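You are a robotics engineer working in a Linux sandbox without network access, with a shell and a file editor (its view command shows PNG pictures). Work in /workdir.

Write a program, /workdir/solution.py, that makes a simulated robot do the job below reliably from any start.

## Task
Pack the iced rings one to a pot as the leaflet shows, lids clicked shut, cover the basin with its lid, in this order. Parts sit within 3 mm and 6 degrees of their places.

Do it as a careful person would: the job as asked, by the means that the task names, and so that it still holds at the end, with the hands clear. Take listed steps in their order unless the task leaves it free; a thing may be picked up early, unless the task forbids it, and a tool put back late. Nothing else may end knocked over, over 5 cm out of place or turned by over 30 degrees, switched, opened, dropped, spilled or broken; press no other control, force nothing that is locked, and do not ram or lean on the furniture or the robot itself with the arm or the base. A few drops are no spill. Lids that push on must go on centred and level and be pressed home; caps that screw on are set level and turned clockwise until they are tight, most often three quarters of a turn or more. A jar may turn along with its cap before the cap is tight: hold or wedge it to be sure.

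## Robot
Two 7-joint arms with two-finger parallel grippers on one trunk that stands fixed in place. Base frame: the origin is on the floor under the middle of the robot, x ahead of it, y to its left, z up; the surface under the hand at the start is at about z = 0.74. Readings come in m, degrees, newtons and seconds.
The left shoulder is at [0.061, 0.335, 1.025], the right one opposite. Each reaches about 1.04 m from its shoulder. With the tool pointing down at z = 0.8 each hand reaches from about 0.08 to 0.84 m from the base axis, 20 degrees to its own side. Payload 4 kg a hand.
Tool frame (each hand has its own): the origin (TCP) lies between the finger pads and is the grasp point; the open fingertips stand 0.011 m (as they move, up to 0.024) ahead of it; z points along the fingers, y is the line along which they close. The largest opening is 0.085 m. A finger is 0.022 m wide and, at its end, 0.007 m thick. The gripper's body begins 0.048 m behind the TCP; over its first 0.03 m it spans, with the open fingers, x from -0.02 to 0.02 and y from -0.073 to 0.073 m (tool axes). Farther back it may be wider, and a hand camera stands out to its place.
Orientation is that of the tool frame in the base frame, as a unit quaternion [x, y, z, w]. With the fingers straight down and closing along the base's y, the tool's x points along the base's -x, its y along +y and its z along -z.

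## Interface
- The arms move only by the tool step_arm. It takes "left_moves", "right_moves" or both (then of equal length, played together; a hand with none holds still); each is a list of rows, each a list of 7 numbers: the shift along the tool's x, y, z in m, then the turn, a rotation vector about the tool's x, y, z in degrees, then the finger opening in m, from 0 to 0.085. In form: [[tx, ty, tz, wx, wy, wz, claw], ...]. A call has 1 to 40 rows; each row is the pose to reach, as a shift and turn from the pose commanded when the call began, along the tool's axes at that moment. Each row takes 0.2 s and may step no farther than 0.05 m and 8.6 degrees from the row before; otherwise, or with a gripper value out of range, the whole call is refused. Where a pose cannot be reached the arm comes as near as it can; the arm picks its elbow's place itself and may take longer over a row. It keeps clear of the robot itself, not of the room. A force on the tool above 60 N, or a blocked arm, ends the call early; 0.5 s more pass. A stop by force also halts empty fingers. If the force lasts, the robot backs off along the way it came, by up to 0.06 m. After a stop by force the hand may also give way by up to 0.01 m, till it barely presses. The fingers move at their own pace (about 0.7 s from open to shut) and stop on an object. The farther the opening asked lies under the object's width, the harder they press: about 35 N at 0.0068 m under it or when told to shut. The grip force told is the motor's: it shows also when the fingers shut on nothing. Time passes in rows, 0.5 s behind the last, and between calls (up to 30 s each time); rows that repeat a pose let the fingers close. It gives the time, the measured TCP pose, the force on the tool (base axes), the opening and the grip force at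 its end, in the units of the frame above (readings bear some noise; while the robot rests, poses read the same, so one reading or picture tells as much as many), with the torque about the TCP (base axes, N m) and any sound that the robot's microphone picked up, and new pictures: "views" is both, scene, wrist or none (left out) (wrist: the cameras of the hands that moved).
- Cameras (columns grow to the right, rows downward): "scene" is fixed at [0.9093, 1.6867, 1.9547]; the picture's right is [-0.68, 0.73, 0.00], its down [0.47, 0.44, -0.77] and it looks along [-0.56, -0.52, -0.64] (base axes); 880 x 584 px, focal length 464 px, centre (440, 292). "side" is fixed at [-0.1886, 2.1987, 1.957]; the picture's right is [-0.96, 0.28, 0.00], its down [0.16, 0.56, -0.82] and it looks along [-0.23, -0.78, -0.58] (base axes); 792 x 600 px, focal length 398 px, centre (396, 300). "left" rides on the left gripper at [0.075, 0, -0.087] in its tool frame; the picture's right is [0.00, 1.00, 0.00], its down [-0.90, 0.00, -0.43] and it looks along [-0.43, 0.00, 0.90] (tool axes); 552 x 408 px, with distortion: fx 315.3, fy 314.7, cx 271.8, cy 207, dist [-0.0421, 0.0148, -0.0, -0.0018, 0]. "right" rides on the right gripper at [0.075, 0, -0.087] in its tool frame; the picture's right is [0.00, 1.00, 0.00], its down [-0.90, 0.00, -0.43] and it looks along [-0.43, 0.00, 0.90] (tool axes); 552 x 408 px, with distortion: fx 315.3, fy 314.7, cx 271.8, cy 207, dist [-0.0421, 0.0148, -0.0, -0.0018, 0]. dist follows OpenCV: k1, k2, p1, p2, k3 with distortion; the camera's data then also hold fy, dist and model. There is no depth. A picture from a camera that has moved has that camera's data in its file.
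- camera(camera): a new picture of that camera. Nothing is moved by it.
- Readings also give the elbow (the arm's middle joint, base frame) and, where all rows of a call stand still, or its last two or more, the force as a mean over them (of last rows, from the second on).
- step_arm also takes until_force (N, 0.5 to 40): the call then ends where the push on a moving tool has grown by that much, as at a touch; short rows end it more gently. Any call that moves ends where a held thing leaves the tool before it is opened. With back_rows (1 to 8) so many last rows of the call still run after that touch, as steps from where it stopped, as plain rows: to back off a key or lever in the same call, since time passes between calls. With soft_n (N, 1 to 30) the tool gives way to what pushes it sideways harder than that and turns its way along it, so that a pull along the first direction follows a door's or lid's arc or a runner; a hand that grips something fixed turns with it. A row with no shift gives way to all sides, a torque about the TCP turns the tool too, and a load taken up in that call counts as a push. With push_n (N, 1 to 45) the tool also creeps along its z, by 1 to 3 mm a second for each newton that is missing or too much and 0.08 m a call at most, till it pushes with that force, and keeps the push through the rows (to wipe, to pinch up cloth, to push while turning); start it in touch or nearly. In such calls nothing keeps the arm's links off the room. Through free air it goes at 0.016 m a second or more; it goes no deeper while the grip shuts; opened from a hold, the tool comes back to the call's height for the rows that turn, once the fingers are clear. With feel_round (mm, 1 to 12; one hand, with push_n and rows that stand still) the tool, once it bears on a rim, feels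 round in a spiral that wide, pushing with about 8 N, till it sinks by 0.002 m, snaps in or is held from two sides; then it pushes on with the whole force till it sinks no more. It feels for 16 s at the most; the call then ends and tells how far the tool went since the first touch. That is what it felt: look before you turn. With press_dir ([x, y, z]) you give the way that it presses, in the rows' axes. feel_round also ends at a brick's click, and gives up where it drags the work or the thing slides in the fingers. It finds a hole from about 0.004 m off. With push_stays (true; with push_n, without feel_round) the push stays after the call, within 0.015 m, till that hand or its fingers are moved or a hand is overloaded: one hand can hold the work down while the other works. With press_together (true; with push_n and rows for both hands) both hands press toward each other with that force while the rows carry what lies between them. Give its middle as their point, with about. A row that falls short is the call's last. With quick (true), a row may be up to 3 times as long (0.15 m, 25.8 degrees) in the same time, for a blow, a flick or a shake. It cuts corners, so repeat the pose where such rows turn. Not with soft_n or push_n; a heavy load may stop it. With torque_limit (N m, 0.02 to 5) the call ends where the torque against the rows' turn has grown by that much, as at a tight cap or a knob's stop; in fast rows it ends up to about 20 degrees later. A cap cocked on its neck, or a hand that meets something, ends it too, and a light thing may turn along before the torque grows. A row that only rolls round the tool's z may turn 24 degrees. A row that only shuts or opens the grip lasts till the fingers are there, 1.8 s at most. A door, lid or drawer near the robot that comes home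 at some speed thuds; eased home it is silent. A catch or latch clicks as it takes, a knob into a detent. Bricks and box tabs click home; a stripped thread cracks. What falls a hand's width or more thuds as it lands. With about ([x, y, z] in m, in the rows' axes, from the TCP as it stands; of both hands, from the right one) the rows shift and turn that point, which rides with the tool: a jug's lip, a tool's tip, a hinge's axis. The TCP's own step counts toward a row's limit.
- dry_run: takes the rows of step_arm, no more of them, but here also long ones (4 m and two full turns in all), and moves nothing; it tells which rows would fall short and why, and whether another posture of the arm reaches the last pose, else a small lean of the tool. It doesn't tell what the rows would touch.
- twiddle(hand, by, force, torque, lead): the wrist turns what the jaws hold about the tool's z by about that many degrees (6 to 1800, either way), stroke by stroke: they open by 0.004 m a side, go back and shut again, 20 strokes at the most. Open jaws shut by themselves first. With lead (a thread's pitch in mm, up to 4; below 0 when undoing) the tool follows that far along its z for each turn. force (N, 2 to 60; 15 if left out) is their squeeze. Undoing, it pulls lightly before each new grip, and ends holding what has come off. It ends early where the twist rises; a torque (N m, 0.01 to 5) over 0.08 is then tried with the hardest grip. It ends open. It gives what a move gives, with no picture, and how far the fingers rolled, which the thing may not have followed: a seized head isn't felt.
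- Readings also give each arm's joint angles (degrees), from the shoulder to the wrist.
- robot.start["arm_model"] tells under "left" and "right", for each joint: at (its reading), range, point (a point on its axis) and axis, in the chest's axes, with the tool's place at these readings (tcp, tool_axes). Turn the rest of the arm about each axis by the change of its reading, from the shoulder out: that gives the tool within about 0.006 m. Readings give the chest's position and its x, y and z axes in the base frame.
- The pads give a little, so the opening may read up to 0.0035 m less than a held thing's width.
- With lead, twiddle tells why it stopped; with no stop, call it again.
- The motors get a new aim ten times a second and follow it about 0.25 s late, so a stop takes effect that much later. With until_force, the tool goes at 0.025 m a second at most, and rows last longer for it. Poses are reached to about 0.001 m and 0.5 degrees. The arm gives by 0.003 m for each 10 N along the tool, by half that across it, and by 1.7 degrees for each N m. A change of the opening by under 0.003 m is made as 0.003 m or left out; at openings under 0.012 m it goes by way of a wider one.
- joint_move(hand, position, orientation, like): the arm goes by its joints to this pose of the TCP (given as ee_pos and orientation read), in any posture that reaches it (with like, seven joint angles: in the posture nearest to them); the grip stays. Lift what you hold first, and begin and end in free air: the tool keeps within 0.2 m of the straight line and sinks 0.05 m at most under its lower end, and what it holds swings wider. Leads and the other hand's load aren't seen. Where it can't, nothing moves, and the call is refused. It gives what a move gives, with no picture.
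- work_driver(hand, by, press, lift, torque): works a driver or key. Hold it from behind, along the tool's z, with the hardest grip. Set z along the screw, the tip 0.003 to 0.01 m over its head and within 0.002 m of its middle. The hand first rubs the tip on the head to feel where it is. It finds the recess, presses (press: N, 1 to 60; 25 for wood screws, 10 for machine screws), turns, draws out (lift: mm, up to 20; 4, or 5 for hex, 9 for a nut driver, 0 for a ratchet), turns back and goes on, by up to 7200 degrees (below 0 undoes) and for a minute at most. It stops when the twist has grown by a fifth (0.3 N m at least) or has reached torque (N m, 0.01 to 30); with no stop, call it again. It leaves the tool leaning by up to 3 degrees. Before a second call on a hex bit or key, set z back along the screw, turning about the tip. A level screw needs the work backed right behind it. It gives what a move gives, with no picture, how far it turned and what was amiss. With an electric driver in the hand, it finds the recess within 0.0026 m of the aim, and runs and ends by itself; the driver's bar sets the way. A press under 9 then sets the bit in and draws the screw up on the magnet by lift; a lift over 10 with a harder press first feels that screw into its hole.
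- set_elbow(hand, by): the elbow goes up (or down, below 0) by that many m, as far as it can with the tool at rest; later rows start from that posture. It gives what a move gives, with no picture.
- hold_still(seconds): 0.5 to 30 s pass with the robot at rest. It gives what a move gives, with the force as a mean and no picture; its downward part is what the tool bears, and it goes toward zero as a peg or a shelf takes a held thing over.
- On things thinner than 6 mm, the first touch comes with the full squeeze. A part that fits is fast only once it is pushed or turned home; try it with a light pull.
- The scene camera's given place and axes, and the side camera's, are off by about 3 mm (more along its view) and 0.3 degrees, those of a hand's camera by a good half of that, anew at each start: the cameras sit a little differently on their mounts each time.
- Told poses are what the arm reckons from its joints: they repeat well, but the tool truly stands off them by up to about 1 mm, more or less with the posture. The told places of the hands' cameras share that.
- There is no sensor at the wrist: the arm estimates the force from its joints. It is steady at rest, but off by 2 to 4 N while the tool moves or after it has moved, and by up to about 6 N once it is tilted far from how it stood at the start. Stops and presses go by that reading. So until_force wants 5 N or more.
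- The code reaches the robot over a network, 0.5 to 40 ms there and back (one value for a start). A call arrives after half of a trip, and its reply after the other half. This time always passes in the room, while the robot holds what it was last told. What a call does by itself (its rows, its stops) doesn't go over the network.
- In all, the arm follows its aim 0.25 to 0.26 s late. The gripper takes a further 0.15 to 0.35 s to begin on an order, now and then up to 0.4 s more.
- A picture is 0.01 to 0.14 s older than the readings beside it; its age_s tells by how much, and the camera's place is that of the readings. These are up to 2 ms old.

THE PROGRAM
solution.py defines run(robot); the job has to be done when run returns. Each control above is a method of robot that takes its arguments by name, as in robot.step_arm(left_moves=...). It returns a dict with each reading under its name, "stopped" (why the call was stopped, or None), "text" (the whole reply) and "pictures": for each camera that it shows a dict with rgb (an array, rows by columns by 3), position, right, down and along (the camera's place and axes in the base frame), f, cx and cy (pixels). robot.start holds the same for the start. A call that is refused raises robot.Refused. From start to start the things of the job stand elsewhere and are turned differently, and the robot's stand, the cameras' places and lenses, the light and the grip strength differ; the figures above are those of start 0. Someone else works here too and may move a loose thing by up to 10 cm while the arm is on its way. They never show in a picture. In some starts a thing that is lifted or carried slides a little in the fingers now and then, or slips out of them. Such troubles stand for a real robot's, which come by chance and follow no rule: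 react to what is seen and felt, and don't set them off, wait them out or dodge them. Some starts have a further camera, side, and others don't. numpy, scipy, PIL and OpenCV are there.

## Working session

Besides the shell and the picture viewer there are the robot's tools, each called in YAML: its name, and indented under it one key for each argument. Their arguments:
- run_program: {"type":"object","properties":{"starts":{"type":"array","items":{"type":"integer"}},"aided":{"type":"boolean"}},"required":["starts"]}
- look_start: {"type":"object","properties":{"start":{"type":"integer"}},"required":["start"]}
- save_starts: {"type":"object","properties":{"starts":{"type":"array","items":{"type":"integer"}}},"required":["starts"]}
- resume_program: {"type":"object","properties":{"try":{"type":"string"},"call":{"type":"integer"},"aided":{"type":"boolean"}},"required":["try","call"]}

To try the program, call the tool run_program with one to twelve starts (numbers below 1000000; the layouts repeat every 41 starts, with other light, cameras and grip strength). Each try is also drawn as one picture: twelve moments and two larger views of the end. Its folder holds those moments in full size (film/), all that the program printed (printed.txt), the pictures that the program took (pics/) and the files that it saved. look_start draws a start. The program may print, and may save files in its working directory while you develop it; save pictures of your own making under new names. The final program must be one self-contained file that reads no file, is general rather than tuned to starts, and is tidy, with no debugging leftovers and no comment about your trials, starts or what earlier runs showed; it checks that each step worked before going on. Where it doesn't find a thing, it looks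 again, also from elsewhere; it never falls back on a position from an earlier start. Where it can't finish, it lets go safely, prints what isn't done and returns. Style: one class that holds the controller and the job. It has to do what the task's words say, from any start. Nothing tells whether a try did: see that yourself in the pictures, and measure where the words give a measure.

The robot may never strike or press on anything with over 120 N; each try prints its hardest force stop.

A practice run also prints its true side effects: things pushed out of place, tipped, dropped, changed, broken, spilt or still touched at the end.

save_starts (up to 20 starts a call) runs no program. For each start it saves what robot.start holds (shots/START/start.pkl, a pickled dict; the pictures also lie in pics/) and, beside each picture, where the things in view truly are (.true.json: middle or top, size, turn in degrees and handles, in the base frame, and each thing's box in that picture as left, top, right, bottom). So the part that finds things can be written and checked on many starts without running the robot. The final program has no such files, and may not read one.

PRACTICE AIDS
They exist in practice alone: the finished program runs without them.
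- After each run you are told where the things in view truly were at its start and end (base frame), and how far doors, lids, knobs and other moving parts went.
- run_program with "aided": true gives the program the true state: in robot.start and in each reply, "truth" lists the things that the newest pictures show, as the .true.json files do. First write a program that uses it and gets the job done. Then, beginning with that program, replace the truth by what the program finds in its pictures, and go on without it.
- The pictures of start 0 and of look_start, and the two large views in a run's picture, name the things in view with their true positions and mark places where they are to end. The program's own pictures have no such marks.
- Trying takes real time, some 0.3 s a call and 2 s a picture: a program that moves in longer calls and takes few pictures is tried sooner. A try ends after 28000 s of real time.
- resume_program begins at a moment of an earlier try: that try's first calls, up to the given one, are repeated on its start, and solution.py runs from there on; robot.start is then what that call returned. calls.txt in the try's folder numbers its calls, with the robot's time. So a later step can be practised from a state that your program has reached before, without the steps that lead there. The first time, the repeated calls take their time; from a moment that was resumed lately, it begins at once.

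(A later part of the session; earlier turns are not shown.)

```bash
cd /workdir; ls; ls dev runs; cat dev/base.py; cat dev/cam.py
```

```text
dev
pics
runs
shots
solution.py
start0
v
dev:
base.py
cam.py
corr_r0.npy
e1.py
e2.py
e3.py
e4.py
e5.py
grid.py
kin.py
m1.py
m2.py
m3.py
m4.py
m5.py
m6.py
sheet.py

runs:
002_start1
004_start0
005_start0
006_start0
007_start0
008_start0
009_start0
import numpy as np, cv2, pickle, json
from scipy.spatial.transform import Rotation as Rot

def tool(yaw=0.,pitch=0.,roll=0.):
    return (Rot.from_euler('z',yaw,degrees=True)*Rot.from_euler('y',-pitch,degrees=True)*Rot.from_euler('x',roll,degrees=True)).as_matrix()@np.diag([1.,-1,-1])
CAM=np.array([0.075,0,-0.087]); ALONG=np.array([-0.43,0,0.903])
def aim(pt,dist,yaw,pitch):
    R=tool(yaw,pitch); return np.array(pt)-R@(CAM+dist*ALONG),R

class B:
    def __init__(s,robot):
        s.r=robot; s.last=robot.start; s.n=0
        s.w={h:min(0.085,s.last[h+'_width']) for h in('left','right')}
    def meas(s,h):
        return np.array(s.last[h+'_ee_pos'],float),Rot.from_quat(s.last[h+'_orientation']).as_matrix()
    def jm(s,h,p,R,like):
        s.last=s.r.joint_move(hand=h,position=list(map(float,p)),orientation=list(map(float,Rot.from_matrix(R).as_quat())),like=like)
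        s.rep(h,np.array(p),R)
    def rep(s,h,P,Q):
        p,R=s.meas(h)
        print(h[0],'t',s.last['time_s'],'p',p.round(4),'err',((p-P)*1000).round(1),'ang',np.degrees(Rot.from_matrix(Q.T@R).magnitude()).round(2),'F',s.last[h+'_contact_force'],'w',s.last[h+'_width'],s.last[h+'_finger_force'],'q',np.round(s.last[h+'_joint angles']).astype(int),s.last['stopped'] or '',[l for l in s.last['text'].split('\n') if not l.startswith(('left_','right_','chest','time_s','pictures')) and 'joints allow' not in l] or '')
    def go(s,h,way,views='none',step=0.04,hold=0,**kw):
        p,R=s.meas(h); w=s.w[h]; pts=[]
        for (q,Q,ww,*st) in way:
            q=p if q is None else np.array(q,float); Q=R if Q is None else Q; ww=w if ww is None else ww
            rv=Rot.from_matrix(R.T@Q).as_rotvec()
            n=max(1,int(np.ceil(max(np.linalg.norm(q-p)/(st[0] if st else step),np.degrees(np.linalg.norm(rv))/7.5))))
            for i in range(1,n+1): pts.append((p+(q-p)*i/n,R@Rot.from_rotvec(rv*i/n).as_matrix(),ww))
            p,R,w=q,Q,ww
        pts+=[pts[-1]]*hold
        while pts:
            ch,pts=pts[:40],pts[40:]
            p0,R0=s.meas(h)
            rows=[[*map(float,R0.T@(p-p0)),*map(float,Rot.from_matrix(R0.T@R).as_rotvec(degrees=True)),float(w)] for p,R,w in ch]
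            s.last=s.r.step_arm(**{h+'_moves':rows},views=views if not pts else 'none',**kw)
            s.w[h]=ch[-1][2]
            if s.last['stopped']: break
        s.rep(h,*ch[-1][:2])
        return s.last
    def save(s,name,res=None):
        pickle.dump(res or s.last,open(name+'.pkl','wb'))
    def snap(s,h,name,p=None,R=None,w=None):
        s.go(h,[(p,R,w)],views='wrist',hold=2); s.save(name)
def ahead(w):
    s=(w/2-0.007)/0.055; return 0.011+0.055*(np.sqrt(1-s*s)-0.766)
def corner(w): return np.array([-0.011,0,ahead(w)])
def tcp(pt,R,w): return np.array(pt,float)-R@corner(w)
def th(b,n,near=None):
    t=b.last['truth']; t=t['things'] if isinstance(t,dict) else t
    t=[x for x in t if x['name']==n]
    return t if near is None else min(t,key=lambda x:np.linalg.norm(np.array(x['centre'][:2])-near[:2]))
def well(b,i,j):
    t=th(b,'filling board')[0]; a=np.radians(t['yaw']+90); x=(-.05,.03)[i]; y=.08*j
    return np.array(t['centre'][:2])+[np.cos(a)*x-np.sin(a)*y,np.sin(a)*x+np.cos(a)*y]
import numpy as np, cv2, pickle
from scipy.spatial.transform import Rotation as Rot
from scipy.ndimage import map_coordinates
from scipy.optimize import least_squares
class Cam:
    def __init__(s,pic,corr=None):
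        s.rgb=pic['rgb']; s.C=np.array(pic['position'],float)
        R=np.array([pic['right'],pic['down'],pic['along']],float).T
        u,_,vt=np.linalg.svd(R); s.R=u@vt
        if corr is not None:
            s.C=s.C+s.R@corr[:3]; s.R=s.R@Rot.from_rotvec(corr[3:6]).as_matrix()
        s.K=np.array([[pic['f'],0,pic['cx']],[0,pic.get('fy',pic['f']),pic['cy']],[0,0,1.]]); s.d=np.array(pic.get('dist',np.zeros(5)),float)
    def proj(s,P):
        Q=(np.asarray(P,float)-s.C)@s.R; x=Q[...,0]/Q[...,2]; y=Q[...,1]/Q[...,2]; r=x*x+y*y
        k1,k2,p1,p2,k3=s.d; g=1+k1*r+k2*r*r
        return np.stack([s.K[0,0]*(x*g+2*p1*x*y+p2*(r+2*x*x))+s.K[0,2],s.K[1,1]*(y*g+p1*(r+2*y*y)+2*p2*x*y)+s.K[1,2]],-1)
    def ray(s,uv):
        n=cv2.undistortPoints(np.asarray(uv,float).reshape(-1,1,2),s.K,s.d).reshape(-1,2)
        return np.c_[n,np.ones(len(n))]@s.R.T
    def at(s,uv,z):
        d=s.ray(uv); return s.C+d*((z-s.C[2])/d[:,2])[:,None]
    def ortho(s,c,z,half,res,yaw=0):
        hx,hy=half
        a,b=np.meshgrid(np.arange(hx,-hx,-res),np.arange(hy,-hy,-res),indexing='ij')
        cs,sn=np.cos(np.radians(yaw)),np.sin(np.radians(yaw))
        P=np.stack([c[0]+cs*a-sn*b,c[1]+sn*a+cs*b,np.full(a.shape,z)],-1)
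        uv=s.proj(P).astype(np.float32)
        return cv2.remap(s.rgb,uv[...,0],uv[...,1],cv2.INTER_CUBIC)
def load(run,n,corr=None):
    d=pickle.load(open(f'{run}/{n}.pkl','rb'))
    h=[k for k in d['pictures'] if k in('left','right')][0]
    c=Cam(d['pictures'][h],corr); c.res=d; c.h=h; return c
def edges(c,P,T,rng=4,sign=0,chan=None,sig=0.7):
    uv=c.proj(P); t=c.proj(P+T*1e-4)-uv; t/=np.linalg.norm(t,axis=1)[:,None]; n=np.c_[-t[:,1],t[:,0]]
    o=np.arange(-rng-1,rng+1.01,0.25)
    img=cv2.GaussianBlur(c.rgb.astype(np.float32),(0,0),sig)
    if chan is not None: img=(img@np.array(chan,np.float32))[...,None]
    S=uv[:,None]+o[None,:,None]*n[:,None]
    prof=sum(cv2.remap(img,(S[...,0]+k*t[:,None,0]).astype(np.float32),(S[...,1]+k*t[:,None,1]).astype(np.float32),cv2.INTER_CUBIC).reshape(*S.shape[:2],-1) for k in(-1,0,1))/3
    g=(prof[:,4:]-prof[:,:-4]); o=o[2:-2]
    g=np.linalg.norm(g,axis=2) if sign==0 else sign*g[...,0]
    i=g[:,1:-1].argmax(1)+1; k=np.arange(len(P)); a,b,cc=g[k,i-1],g[k,i],g[k,i+1]
    off=o[i]+0.25*np.clip(0.5*(a-cc)/np.minimum(a-2*b+cc,-1e-6),-1,1)
    ok=(uv[:,0]>6)&(uv[:,0]<545)&(uv[:,1]>6)&(uv[:,1]<401)&(np.abs(off)<rng)
    return uv+off[:,None]*n,n,b*ok
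def circ(c,r,z,n=48):
    a=np.arange(n)*2*np.pi/n
    return np.c_[c[0]+r*np.cos(a),c[1]+r*np.sin(a),np.full(n,z)],np.c_[-np.sin(a),np.cos(a),np.zeros(n)]
def seg(a,b,n=20):
    a,b=np.array(a,float),np.array(b,float); t=(np.arange(n)+.5)/n
    return a+t[:,None]*(b-a),np.tile((b-a)/np.linalg.norm(b-a),(n,1))
def rrect(a,b,r,step=0.005):
    P=[];T=[]
    for k,(sx,sy) in enumerate([(1,1),(-1,1),(-1,-1),(1,-1)]):
        t=np.radians(90*k+(np.arange(5)+.5)*18)
        P.append(np.c_[sx*(a-r)+r*np.cos(t),sy*(b-r)+r*np.sin(t),0*t]);T.append(np.c_[-np.sin(t),np.cos(t),0*t])
    for p,q,n in [((a,r-b),(a,b-r),24),((a-r,b),(r-a,b),40),((-a,b-r),(-a,r-b),24),((r-a,-b),(a-r,-b),40)]:
        A,B=seg((*p,0),(*q,0),n);P.append(A);T.append(B)
    return np.vstack(P),np.vstack(T)
def place(PT,x,y,yaw,z):
    R=Rot.from_euler('z',yaw).as_matrix(); return PT[0]@R.T+[x,y,z],PT[1]@R.T
def notfinger(c,uv):
    dark=cv2.erode(c.rgb.max(2),np.ones((15,15),np.uint8))<85
    iu=np.clip(uv.round().astype(int),0,[551,407]); return ~((dark[iu[:,1],iu[:,0]])&(iu[:,1]>235))
```

```bash
cd /workdir; cat dev/m2.py; cat dev/m6.py; cat dev/kin.py; cat dev/grid.py; cat dev/e5.py
```

```text
import sys; sys.path.insert(0,'dev')
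from cam import *
np.set_printoptions(suppress=True,precision=4,linewidth=150)
run='runs/005_start0'
def model(x):
    bx,by,yaw,z,r,gy,x1,x2,sx,sw,sl=x[:11]
    Ps=[];Ts=[];tag=[]
    for i,a in enumerate((x1,x2)):
        for b in(-gy,0,gy):
            P,T=circ((a,b),r,0,40);Ps.append(P);Ts.append(T);tag+=[0]*40
    cs=[(.092,.125),(.092,-.125),(-.092,-.125),(-.092,.125)]
    for i in range(4):
        P,T=seg((*cs[i],0),(*cs[(i+1)%4],0),30);Ps.append(P);Ts.append(T);tag+=[1]*30
    cs=[(sx+sw,sl),(sx-sw,sl),(sx-sw,-sl),(sx+sw,-sl)]
    for i in range(4):
        n=2 if i%2==0 else 14
        P,T=seg((*cs[i],0),(*cs[(i+1)%4],0),n);Ps.append(P);Ts.append(T);tag+=[2]*n
    R=Rot.from_euler('z',yaw).as_matrix()
    return np.vstack(Ps)@R.T+[bx,by,z],np.vstack(Ts)@R.T,np.array(tag)
names=['r0','r1','r2','r3','r4','r5']
pics=[load(run,n).res['pictures']['right'] for n in names]
x=np.r_[.671,.082,np.radians(-2.3),.757,.0255,.08,.03,-.05,.078,.002,.0355,np.zeros(6)]
for rng in(5,3,2,1.5,1.5):
    obs=[]
    P,T,tag=model(x)
    for p in pics:
        c=Cam(p,x[11:]); 
        uv,n,st=edges(c,P,T,rng,1,[0.6,0.4,0])
        uv2,n2,st2=edges(c,P,T,rng,-1,[1,-1,0])
        uv[tag==1]=uv2[tag==1]; st[tag==1]=0
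        uv2,n2,st2=edges(c,P,T,rng,1,[1,-1,0])
        m=(tag==1)&(st2>6); uv[m]=uv2[m]; st[m]=st2[m]
        dark=cv2.erode(p['rgb'][...,0],np.ones((9,9),np.uint8))<60
        iu=np.clip(uv.round().astype(int),0,[551,407]); ok=(st>4)&~((dark[iu[:,1],iu[:,0]])&(iu[:,1]>240))
        obs.append((uv,n,ok))
    def res(x):
        P,_,_=model(x)
        return np.concatenate([((Cam(p,x[11:]).proj(P)-uv)*n).sum(1)[ok] for p,(uv,n,ok) in zip(pics,obs)]+[x[11:14]/0.002*.3,x[14:]/0.003*.3])
    s=least_squares(res,x,loss='soft_l1',f_scale=0.3,x_scale=1e-3); x=s.x
    print(x[:11],x[11:14]*1000,np.degrees(x[14:]),np.median(np.abs(s.fun)),len(s.fun))
P,T,tag=model(x)
ims=[]
for p,(uv,n,ok) in zip(pics,obs):
    c=Cam(p,x[11:]); e=((c.proj(P)-uv)*n).sum(1)
    # per view board shift
    def r2(d): return ((c.proj(P+[d[0],d[1],d[2]])-uv)*n).sum(1)[ok]
    print(least_squares(r2,np.zeros(3),loss='soft_l1',f_scale=.3,x_scale=1e-3).x*1000,[np.median(np.abs(e[ok&(tag==t)])).round(2) for t in range(3)])
np.save('dev/corr_r0.npy',x[11:])
import sys; sys.path.insert(0,'dev')
from cam import *
np.set_printoptions(suppress=True,precision=4,linewidth=150)
run='runs/005_start0'; corr=np.load('dev/corr_r0.npy')
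def fit(pics,x,model,sign,chan,corr=None,rngs=(10,6,3,2,2),th=3):
    n0=len(x); x=np.r_[x,np.zeros(6)] if corr is None else np.array(x)
    cam=lambda p,x:Cam(p,x[n0:] if corr is None else corr)
    for rng in rngs:
        P,T=model(x); obs=[]
        for p in pics:
            c=cam(p,x); uv,n,st=edges(c,P,T,rng,sign,chan); obs.append((uv,n,(st>th)&notfinger(c,uv)))
        def res(x):
            P,_=model(x)
            return np.concatenate([((cam(p,x).proj(P)-uv)*n).sum(1)[ok] for p,(uv,n,ok) in zip(pics,obs)]+([x[n0:n0+3]/0.002*2,x[n0+3:]/0.003*2] if corr is None else []))
        s=least_squares(res,x,loss='cauchy',f_scale=rng*.2,x_scale=1e-3); x=s.x
    print(x,np.median(np.abs(s.fun)),len(s.fun)); 
    ims=[]
    for p in pics:
        im=p['rgb'].copy()
        for q in cam(p,x).proj(model(x)[0]): cv2.circle(im,(int(round(q[0])),int(round(q[1]))),0,(255,0,0),-1)
        ims.append(im)
    return x,ims
if __name__=='__main__':
    L=[load(run,n).res['pictures']['left'] for n in['l0','l1','l2','l3','l4']]
    for z in(.795,.805):
        x,i1=fit(L,[.592,.475,np.radians(53),z,.131*(1.04-z)/.235,.082*(1.04-z)/.235,.015],lambda x:place(rrect(*x[4:7]),*x[:4]),1,[0,.5,.5])
    R=[load(run,n).res['pictures']['right'] for n in['r8','r9','r10','r11']]
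    x,i2=fit(R,[.471,.082,np.radians(90),.742,.135,.083,.015],lambda x:place(rrect(*x[4:7]),*x[:4]),1,[1,0,-1],corr)
    def hexa(x):
        a=np.radians(np.arange(7)*60)+x[2]; V=np.c_[x[0]+x[4]*np.cos(a),x[1]+x[4]*np.sin(a),np.full(7,x[3])]
        S=[seg(V[i],V[i+1],6) for i in range(6)]; return np.vstack([s[0] for s in S]),np.vstack([s[1] for s in S])
    # knob by triangulation
    A=[];b=[]
    for n,uv in[('r8',(1351-1104,1051-816)),('r9',(242,1427-1224)),('r10',(784-552,1445-1224)),('r11',(1350-1104,1456-1224))]:
        c=load(run,n,corr); d=c.ray([uv])[0]; d/=np.linalg.norm(d); M=np.eye(3)-np.outer(d,d); A.append(M); b.append(M@c.C)
    k=np.linalg.lstsq(np.vstack(A),np.concatenate(b),rcond=None)[0]; print('knob',k)
    ims=i1+i2
    cv2.imwrite('v/a.png',np.vstack([np.hstack(ims[i:i+3]) for i in(0,3,6)])[:,:,::-1])
    from m3 import crop
    cv2.imwrite('v/b.png',np.hstack([cv2.resize(load(run,'r11',corr).ortho(k,k[2],(.028,.028),.0001,0),(560,560)),crop(load(run,'r10',corr),k,35,8),crop(load(run,'r17',corr),[.727,-.211,.774],93,3)[:560,:560].repeat(1,0).copy() if 0 else cv2.resize(crop(load(run,'r17',corr),[.727,-.211,.774],93,3),(560,560))])[:,:,::-1])
import numpy as np, pickle
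from scipy.spatial.transform import Rotation as Rot
class Kin:
    def __init__(s,start,h):
        m=start['arm_model'][h]
        A=np.array(start['chest axes']).T; c=np.array(start['chest position'])
        s.at=np.array(m['at']); s.rng=np.array(m['range'])
        s.pt=np.array(m['point'])@A.T+c; s.ax=np.array(m['axis'])@A.T; s.ax/=np.linalg.norm(s.ax,axis=1)[:,None]
        s.tcp=A@np.array(m['tcp'])+c; s.R=A@np.array(m['tool_axes']).T
    def fk(s,q):
        R=np.eye(3); t=np.zeros(3); P=[];Z=[]
        for i in range(7):
            P.append(R@s.pt[i]+t); Z.append(R@s.ax[i])
            Ri=Rot.from_rotvec(s.ax[i]*np.radians(q[i]-s.at[i])).as_matrix()
            t=t+R@(s.pt[i]-Ri@s.pt[i]); R=R@Ri
        return R@s.tcp+t,R@s.R,np.array(P),np.array(Z)
    def ik(s,p,R,q0,it=80):
        q=np.array(q0,float)
        for _ in range(it):
            a,B,P,Z=s.fk(q)
            e=np.r_[p-a,0.3*Rot.from_matrix(R@B.T).as_rotvec()]
            J=np.vstack([np.cross(Z,a-P).T,0.3*Z.T])
            dq=J.T@np.linalg.solve(J@J.T+1e-4*np.eye(6),e)
            dq*=min(1,0.2/np.abs(dq).max())
            q=np.clip(q+np.degrees(dq),s.rng[:,0]+1,s.rng[:,1]-1)
            if np.linalg.norm(e)<1e-4: break
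        return q,np.linalg.norm(e)
def tool(yaw,pitch):
    return (Rot.from_euler('z',yaw,degrees=True)*Rot.from_euler('y',-pitch,degrees=True)).as_matrix()@np.diag([1.,-1,-1])
if __name__=='__main__':
    st=pickle.load(open('shots/0/start.pkl','rb'))
    for h in('left','right'):
        k=Kin(st,h); print(h,np.linalg.norm(np.diff(np.vstack([k.pt,k.tcp]),axis=0),axis=1).round(4))
        sg=1 if h=='left' else -1
        for p,yaw,pit in [([0.45,0.3*sg,1.0],0,0),([0.45,0.3*sg,0.95],0,25),([0.4,0.3*sg,0.76],0,45),([0.35,0.3*sg,0.76],0,45),([0.35,0.3*sg,0.9],0,45),([0.35,0.3*sg,0.76],0,25),([0.805,-0.2*sg,0.77],-36*sg,45),([0.805,-0.2*sg,0.87],-36*sg,45),([0.805,-0.2*sg,0.77],-20*sg,45),([0.805,0.075*sg*-1,0.79],-29*sg,28),([0.86,-0.121*sg,0.8],0,45),([0.86,-0.121*sg,0.8],0,55),([0.86,-0.121*sg,0.8],0,65)]:
            q,e=k.ik(np.array(p),tool(yaw,pit),[0,20,0,90,0,70,0])
            print(p,yaw,pit,q.round(0),round(e,4))
    for s in range(0,40,7):
        d=pickle.load(open(f'shots/{s}/start.pkl','rb'))
        print(s,[(d['pictures'][h]['f'],d['pictures'][h]['fy'],d['pictures'][h]['cx'],d['pictures'][h]['dist']) for h in('left','right')],d['chest position'])
import sys,pickle,cv2,numpy as np
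def grid(run,names,out='v/a.png',cols=3):
    ims=[]
    for n in names:
        d=pickle.load(open(f'{run}/{n}.pkl','rb'))
        p=[v for k,v in d['pictures'].items() if k in('left','right')][0]['rgb'].copy()
        cv2.putText(p,n,(5,25),0,0.8,(255,0,0),2); ims.append(p)
    while len(ims)%cols: ims.append(ims[0]*0)
    cv2.imwrite(out,np.vstack([np.hstack(ims[i:i+cols]) for i in range(0,len(ims),cols)])[:,:,::-1])
if __name__=='__main__': grid(sys.argv[2],sys.argv[3:],sys.argv[1])
def run(robot):
    b=B(robot); Z=np.array([0,0,1.]); h='right'
    b.jm('right',[0.5,-0.2,0.95],tool(0,30),[0,15,0,100,0,55,0])
    R=tool(10,45); b.go(h,[([.7,-.1,.9],R,None)],hold=3)
    cmd=np.array([.7,-.1,.9])
    def rel(d,hold,n=1):
        nonlocal cmd
        rows=[[*map(float,R.T@d*(i+1)/n),0,0,0,.085] for i in range(n)]; rows+=[rows[-1]]*hold
        p0=b.meas(h)[0]; b.last=robot.step_arm(right_moves=rows); cmd=cmd+d; p,Q=b.meas(h)
        print('d',(d*1000).round(1),'moved',((p-p0)*1000).round(1),'err',((p-cmd)*1000).round(1),'rot',Rot.from_matrix(Q@R.T).as_rotvec(degrees=True).round(2),b.last['right_contact_force'])
    rng=np.random.default_rng(0)
    for s in(.0003,.0006,.001,.003,.01):
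        for k in range(5): 
            d=rng.normal(size=3); rel(d/np.linalg.norm(d)*s,2)
    for k in range(4): rel(np.zeros(3),3)
    print('closed loop')
    for k in range(4):
        tgt=cmd+rng.normal(size=3)*.01; rel(tgt-cmd,2)
        for j in range(3):
            rel(tgt-b.meas(h)[0],1); print('    off',((b.meas(h)[0]-tgt)*1000).round(1))
    print('descents')
    for k in range(5): rel(-.005*Z,0,5)
    b.last=robot.set_elbow(hand=h,by=0.2); print(b.last['text'])
    print(robot.dry_run(right_moves=[[0,0,.05,0,0,0,.085],[0,0,.3,0,0,0,.085]])['text'])
    d=robot.dry_run(right_moves=[[0,0,.05,0,0,0,.085]]); print(d)
    d=robot.camera(camera='right'); print({k:v for k,v in d.items() if k!='pictures'})
    # press on the table with closed fingers
    R=tool(10,40); q=np.array([.64,-.10,.744])
    q=np.array([.70,.04,.757])
    b.go(h,[(tcp(q,R,0)+.1*Z,R,0.0)],hold=4)
    b.snap(h,'p0',tcp(q,R,0)+.1*Z,R)
    t=th(b,'filling board')[0]; print(t); q[:2]=np.array(t['centre'][:2])+[-.01,-.04]
    b.go(h,[(tcp(q,R,0)+.006*Z,R,0.0)],hold=2)
    b.go(h,[(tcp(q,R,0)-.01*Z,R,0.0,.002)],until_force=5)
    for kw in(dict(push_n=25,press_dir=list(map(float,R.T@-Z))),dict(push_n=25,press_dir=list(map(float,R.T@-Z)),soft_n=2)):
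        try:
            b.last=robot.step_arm(right_moves=[[0,0,0,0,0,0,0.]]*12,**kw); b.rep(h,tcp(q,R,0),R)
            b.last=robot.step_arm(right_moves=[[0,0,0,0,0,0,0.]]*2); b.rep(h,tcp(q,R,0),R)
            b.last=robot.step_arm(right_moves=[[*map(float,R.T@Z*.03),0,0,0,0.]]*3); b.rep(h,tcp(q,R,0),R)
            b.go(h,[(tcp(q,R,0)+.006*Z,R,0.0)],hold=2)
            b.go(h,[(tcp(q,R,0)-.01*Z,R,0.0,.002)],until_force=5)
        except robot.Refused as e: print('refused',e)
    b.go(h,[(tcp(q,R,0)-.03*Z,R,0.0,.003)],until_force=25)
    b.last=robot.step_arm(right_moves=[[0,0,0,0,0,0,0.]]*2); b.rep(h,tcp(q,R,0),R)
    b.last=robot.step_arm(right_moves=[[*map(float,R.T@Z*.03),0,0,0,0.]]*3); b.rep(h,tcp(q,R,0),R)
```

View /workdir/start0/pics/000_scene.png

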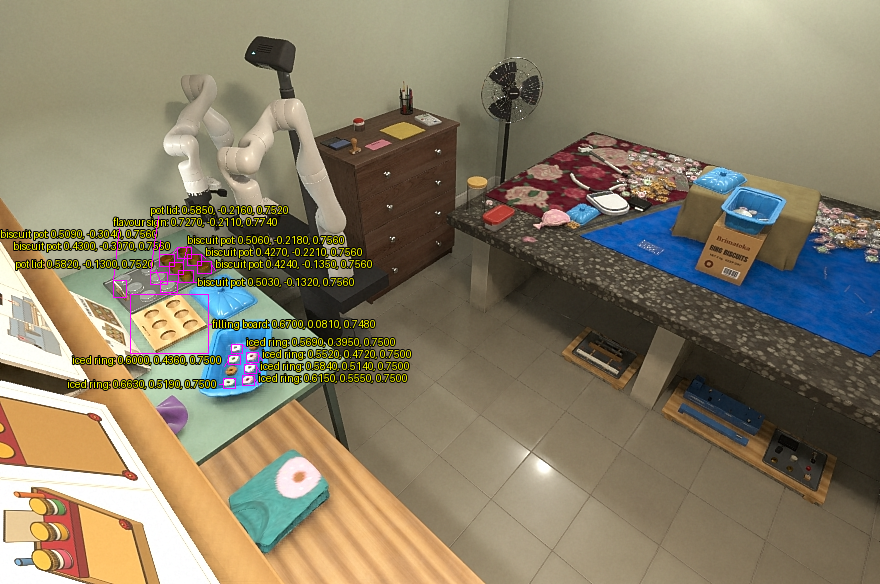

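```bash
cd /workdir; ls runs/005_start0 runs/007_start0; ls shots/0 shots/0/pics; cat shots/0/pics/*scene*.true.json | head -c 3000; python3 dev/grid.py v/a.png runs/005_start0 r0 r1 r2 r3 r4 r5 r6 r7 r8 r9 r10 r11; python3 dev/grid.py v/b.png runs/005_start0 r12 r13 r14 r15 r16 r17 r18 r19 r20 l0 l1 l2
```

```text
runs/005_start0:
calls.txt
film
film.png
l0.pkl
l1.pkl
l2.pkl
l3.pkl
l4.pkl
l5.pkl
l6.pkl
l7.pkl
l8.pkl
pics
printed.txt
r0.pkl
r1.pkl
r10.pkl
r11.pkl
r12.pkl
r13.pkl
r14.pkl
r15.pkl
r16.pkl
r17.pkl
r18.pkl
r19.pkl
r2.pkl
r20.pkl
r3.pkl
r4.pkl
r5.pkl
r6.pkl
r7.pkl
r8.pkl
r9.pkl
solution.py

runs/007_start0:
a0.pkl
a1.pkl
a20.pkl
a21.pkl
a3.pkl
a4.pkl
b0.pkl
b00.pkl
b1.pkl
b2.pkl
b3.pkl
b4.pkl
c0.pkl
c1.pkl
c2.pkl
c3.pkl
c4.pkl
c5.pkl
calls.txt
film
film.png
pics
printed.txt
solution.py
shots/0:
pics
start.pkl

shots/0/pics:
000_left.json
000_left.png
000_left.true.json
000_right.json
000_right.png
000_right.true.json
000_scene.json
000_scene.png
000_scene.true.json
000_side.json
000_side.png
000_side.true.json
{"time_s": 0.0, "things": [{"name": "filling board", "centre": [0.67, 0.081, 0.748], "size": [0.25, 0.184, 0.017], "yaw": -92.0, "tilt": 0, "foot_top_z": [0.74, 0.757], "box": [130, 294, 208, 353]}, {"name": "biscuit pot", "centre": [0.424, -0.135, 0.756], "size": [0.053, 0.052, 0.025], "yaw": -88.0, "tilt": 0, "foot_top_z": [0.744, 0.769], "box": [197, 261, 211, 273]}, {"name": "iced ring", "centre": [0.552, 0.472, 0.75], "size": [0.037, 0.037, 0.015], "yaw": 143.0, "tilt": 0, "foot_top_z": [0.743, 0.758], "box": [246, 352, 258, 362]}, {"name": "biscuit pot", "centre": [0.427, -0.221, 0.756], "size": [0.053, 0.052, 0.025], "yaw": -88.0, "tilt": 0, "foot_top_z": [0.744, 0.769], "box": [187, 254, 201, 265]}, {"name": "iced ring", "centre": [0.663, 0.519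, 0.75], "size": [0.037, 0.037, 0.015], "yaw": -167.0, "tilt": 0, "foot_top_z": [0.743, 0.758], "box": [223, 378, 235, 388]}, {"name": "biscuit pot", "centre": [0.43, -0.307, 0.756], "size": [0.053, 0.052, 0.025], "yaw": -88.0, "tilt": 0, "foot_top_z": [0.744, 0.769], "box": [177, 247, 191, 258]}, {"name": "iced ring", "centre": [0.584, 0.514, 0.75], "size": [0.037, 0.037, 0.015], "yaw": -117.0, "tilt": 0, "foot_top_z": [0.743, 0.758], "box": [244, 364, 256, 373]}, {"name": "biscuit pot", "centre": [0.503, -0.132, 0.756], "size": [0.053, 0.052, 0.025], "yaw": -88.0, "tilt": 0, "foot_top_z": [0.744, 0.769], "box": [178, 270, 193, 282]}, {"name": "iced ring", "centre": [0.569, 0.395, 0.75], "size": [0.037, 0.037, 0.015], "yaw": -67.0, "tilt": 0, "foot_top_z": [0.743, 0.758], "box": [231, 344, 242, 353]}, {"name": "biscuit pot", "centre": [0.506, -0.218, 0.756], "size": [0.053, 0.052, 0.025], "yaw": -88.0, "tilt": 0, "foot_top_z": [0.744, 0.769], "box": [169, 262, 183, 274]}, {"name": "iced ring", "centre": [0.615, 0.555, 0.75], "size": [0.037, 0.037, 0.015], "yaw": -17.0, "tilt": 0, "foot_top_z": [0.743, 0.758], "box": [242, 375, 254, 385]}, {"name": "biscuit pot", "centre": [0.509, -0.304, 0.756], "size": [0.053, 0.052, 0.025], "yaw": -88.0, "tilt": 0, "foot_top_z": [0.744, 0.769], "box": [159, 254, 174, 266]}, {"name": "iced ring", "centre": [0.6, 0.436, 0.75], "size": [0.037, 0.037, 0.015], "yaw": 33.0, "tilt": 0, "foot_top_z": [0.743, 0.758], "box": [228, 355, 240, 364]}, {"name": "flavour sign", "centre": [0.727, -0.211, 0.774], "size": [0.07, 0.003, 0.06], "yaw": -88.0, "tilt": 0, "foot_top_z": [0.744, 0.804], "box": [113, 280, 126, 297]}, {"name": "pot lid", "centre": [0.582, -0.13, 0.752], "size": [0.059, 0.059, 0.016], "yaw": -88.0, "tilt": 0, "foot_top_z": [0.744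, 0.76], "box": [160, 281, 177, 292]}, {"name": "pot lid", "centre": [0.585, -0.216, 0.752], "size": [0.059, 0.059, 0.016], "yaw": -88.0, "tilt": 0, "foot_top_z": [0.744, 0.76], "box": [150, 272, 167, 284]}]}
```

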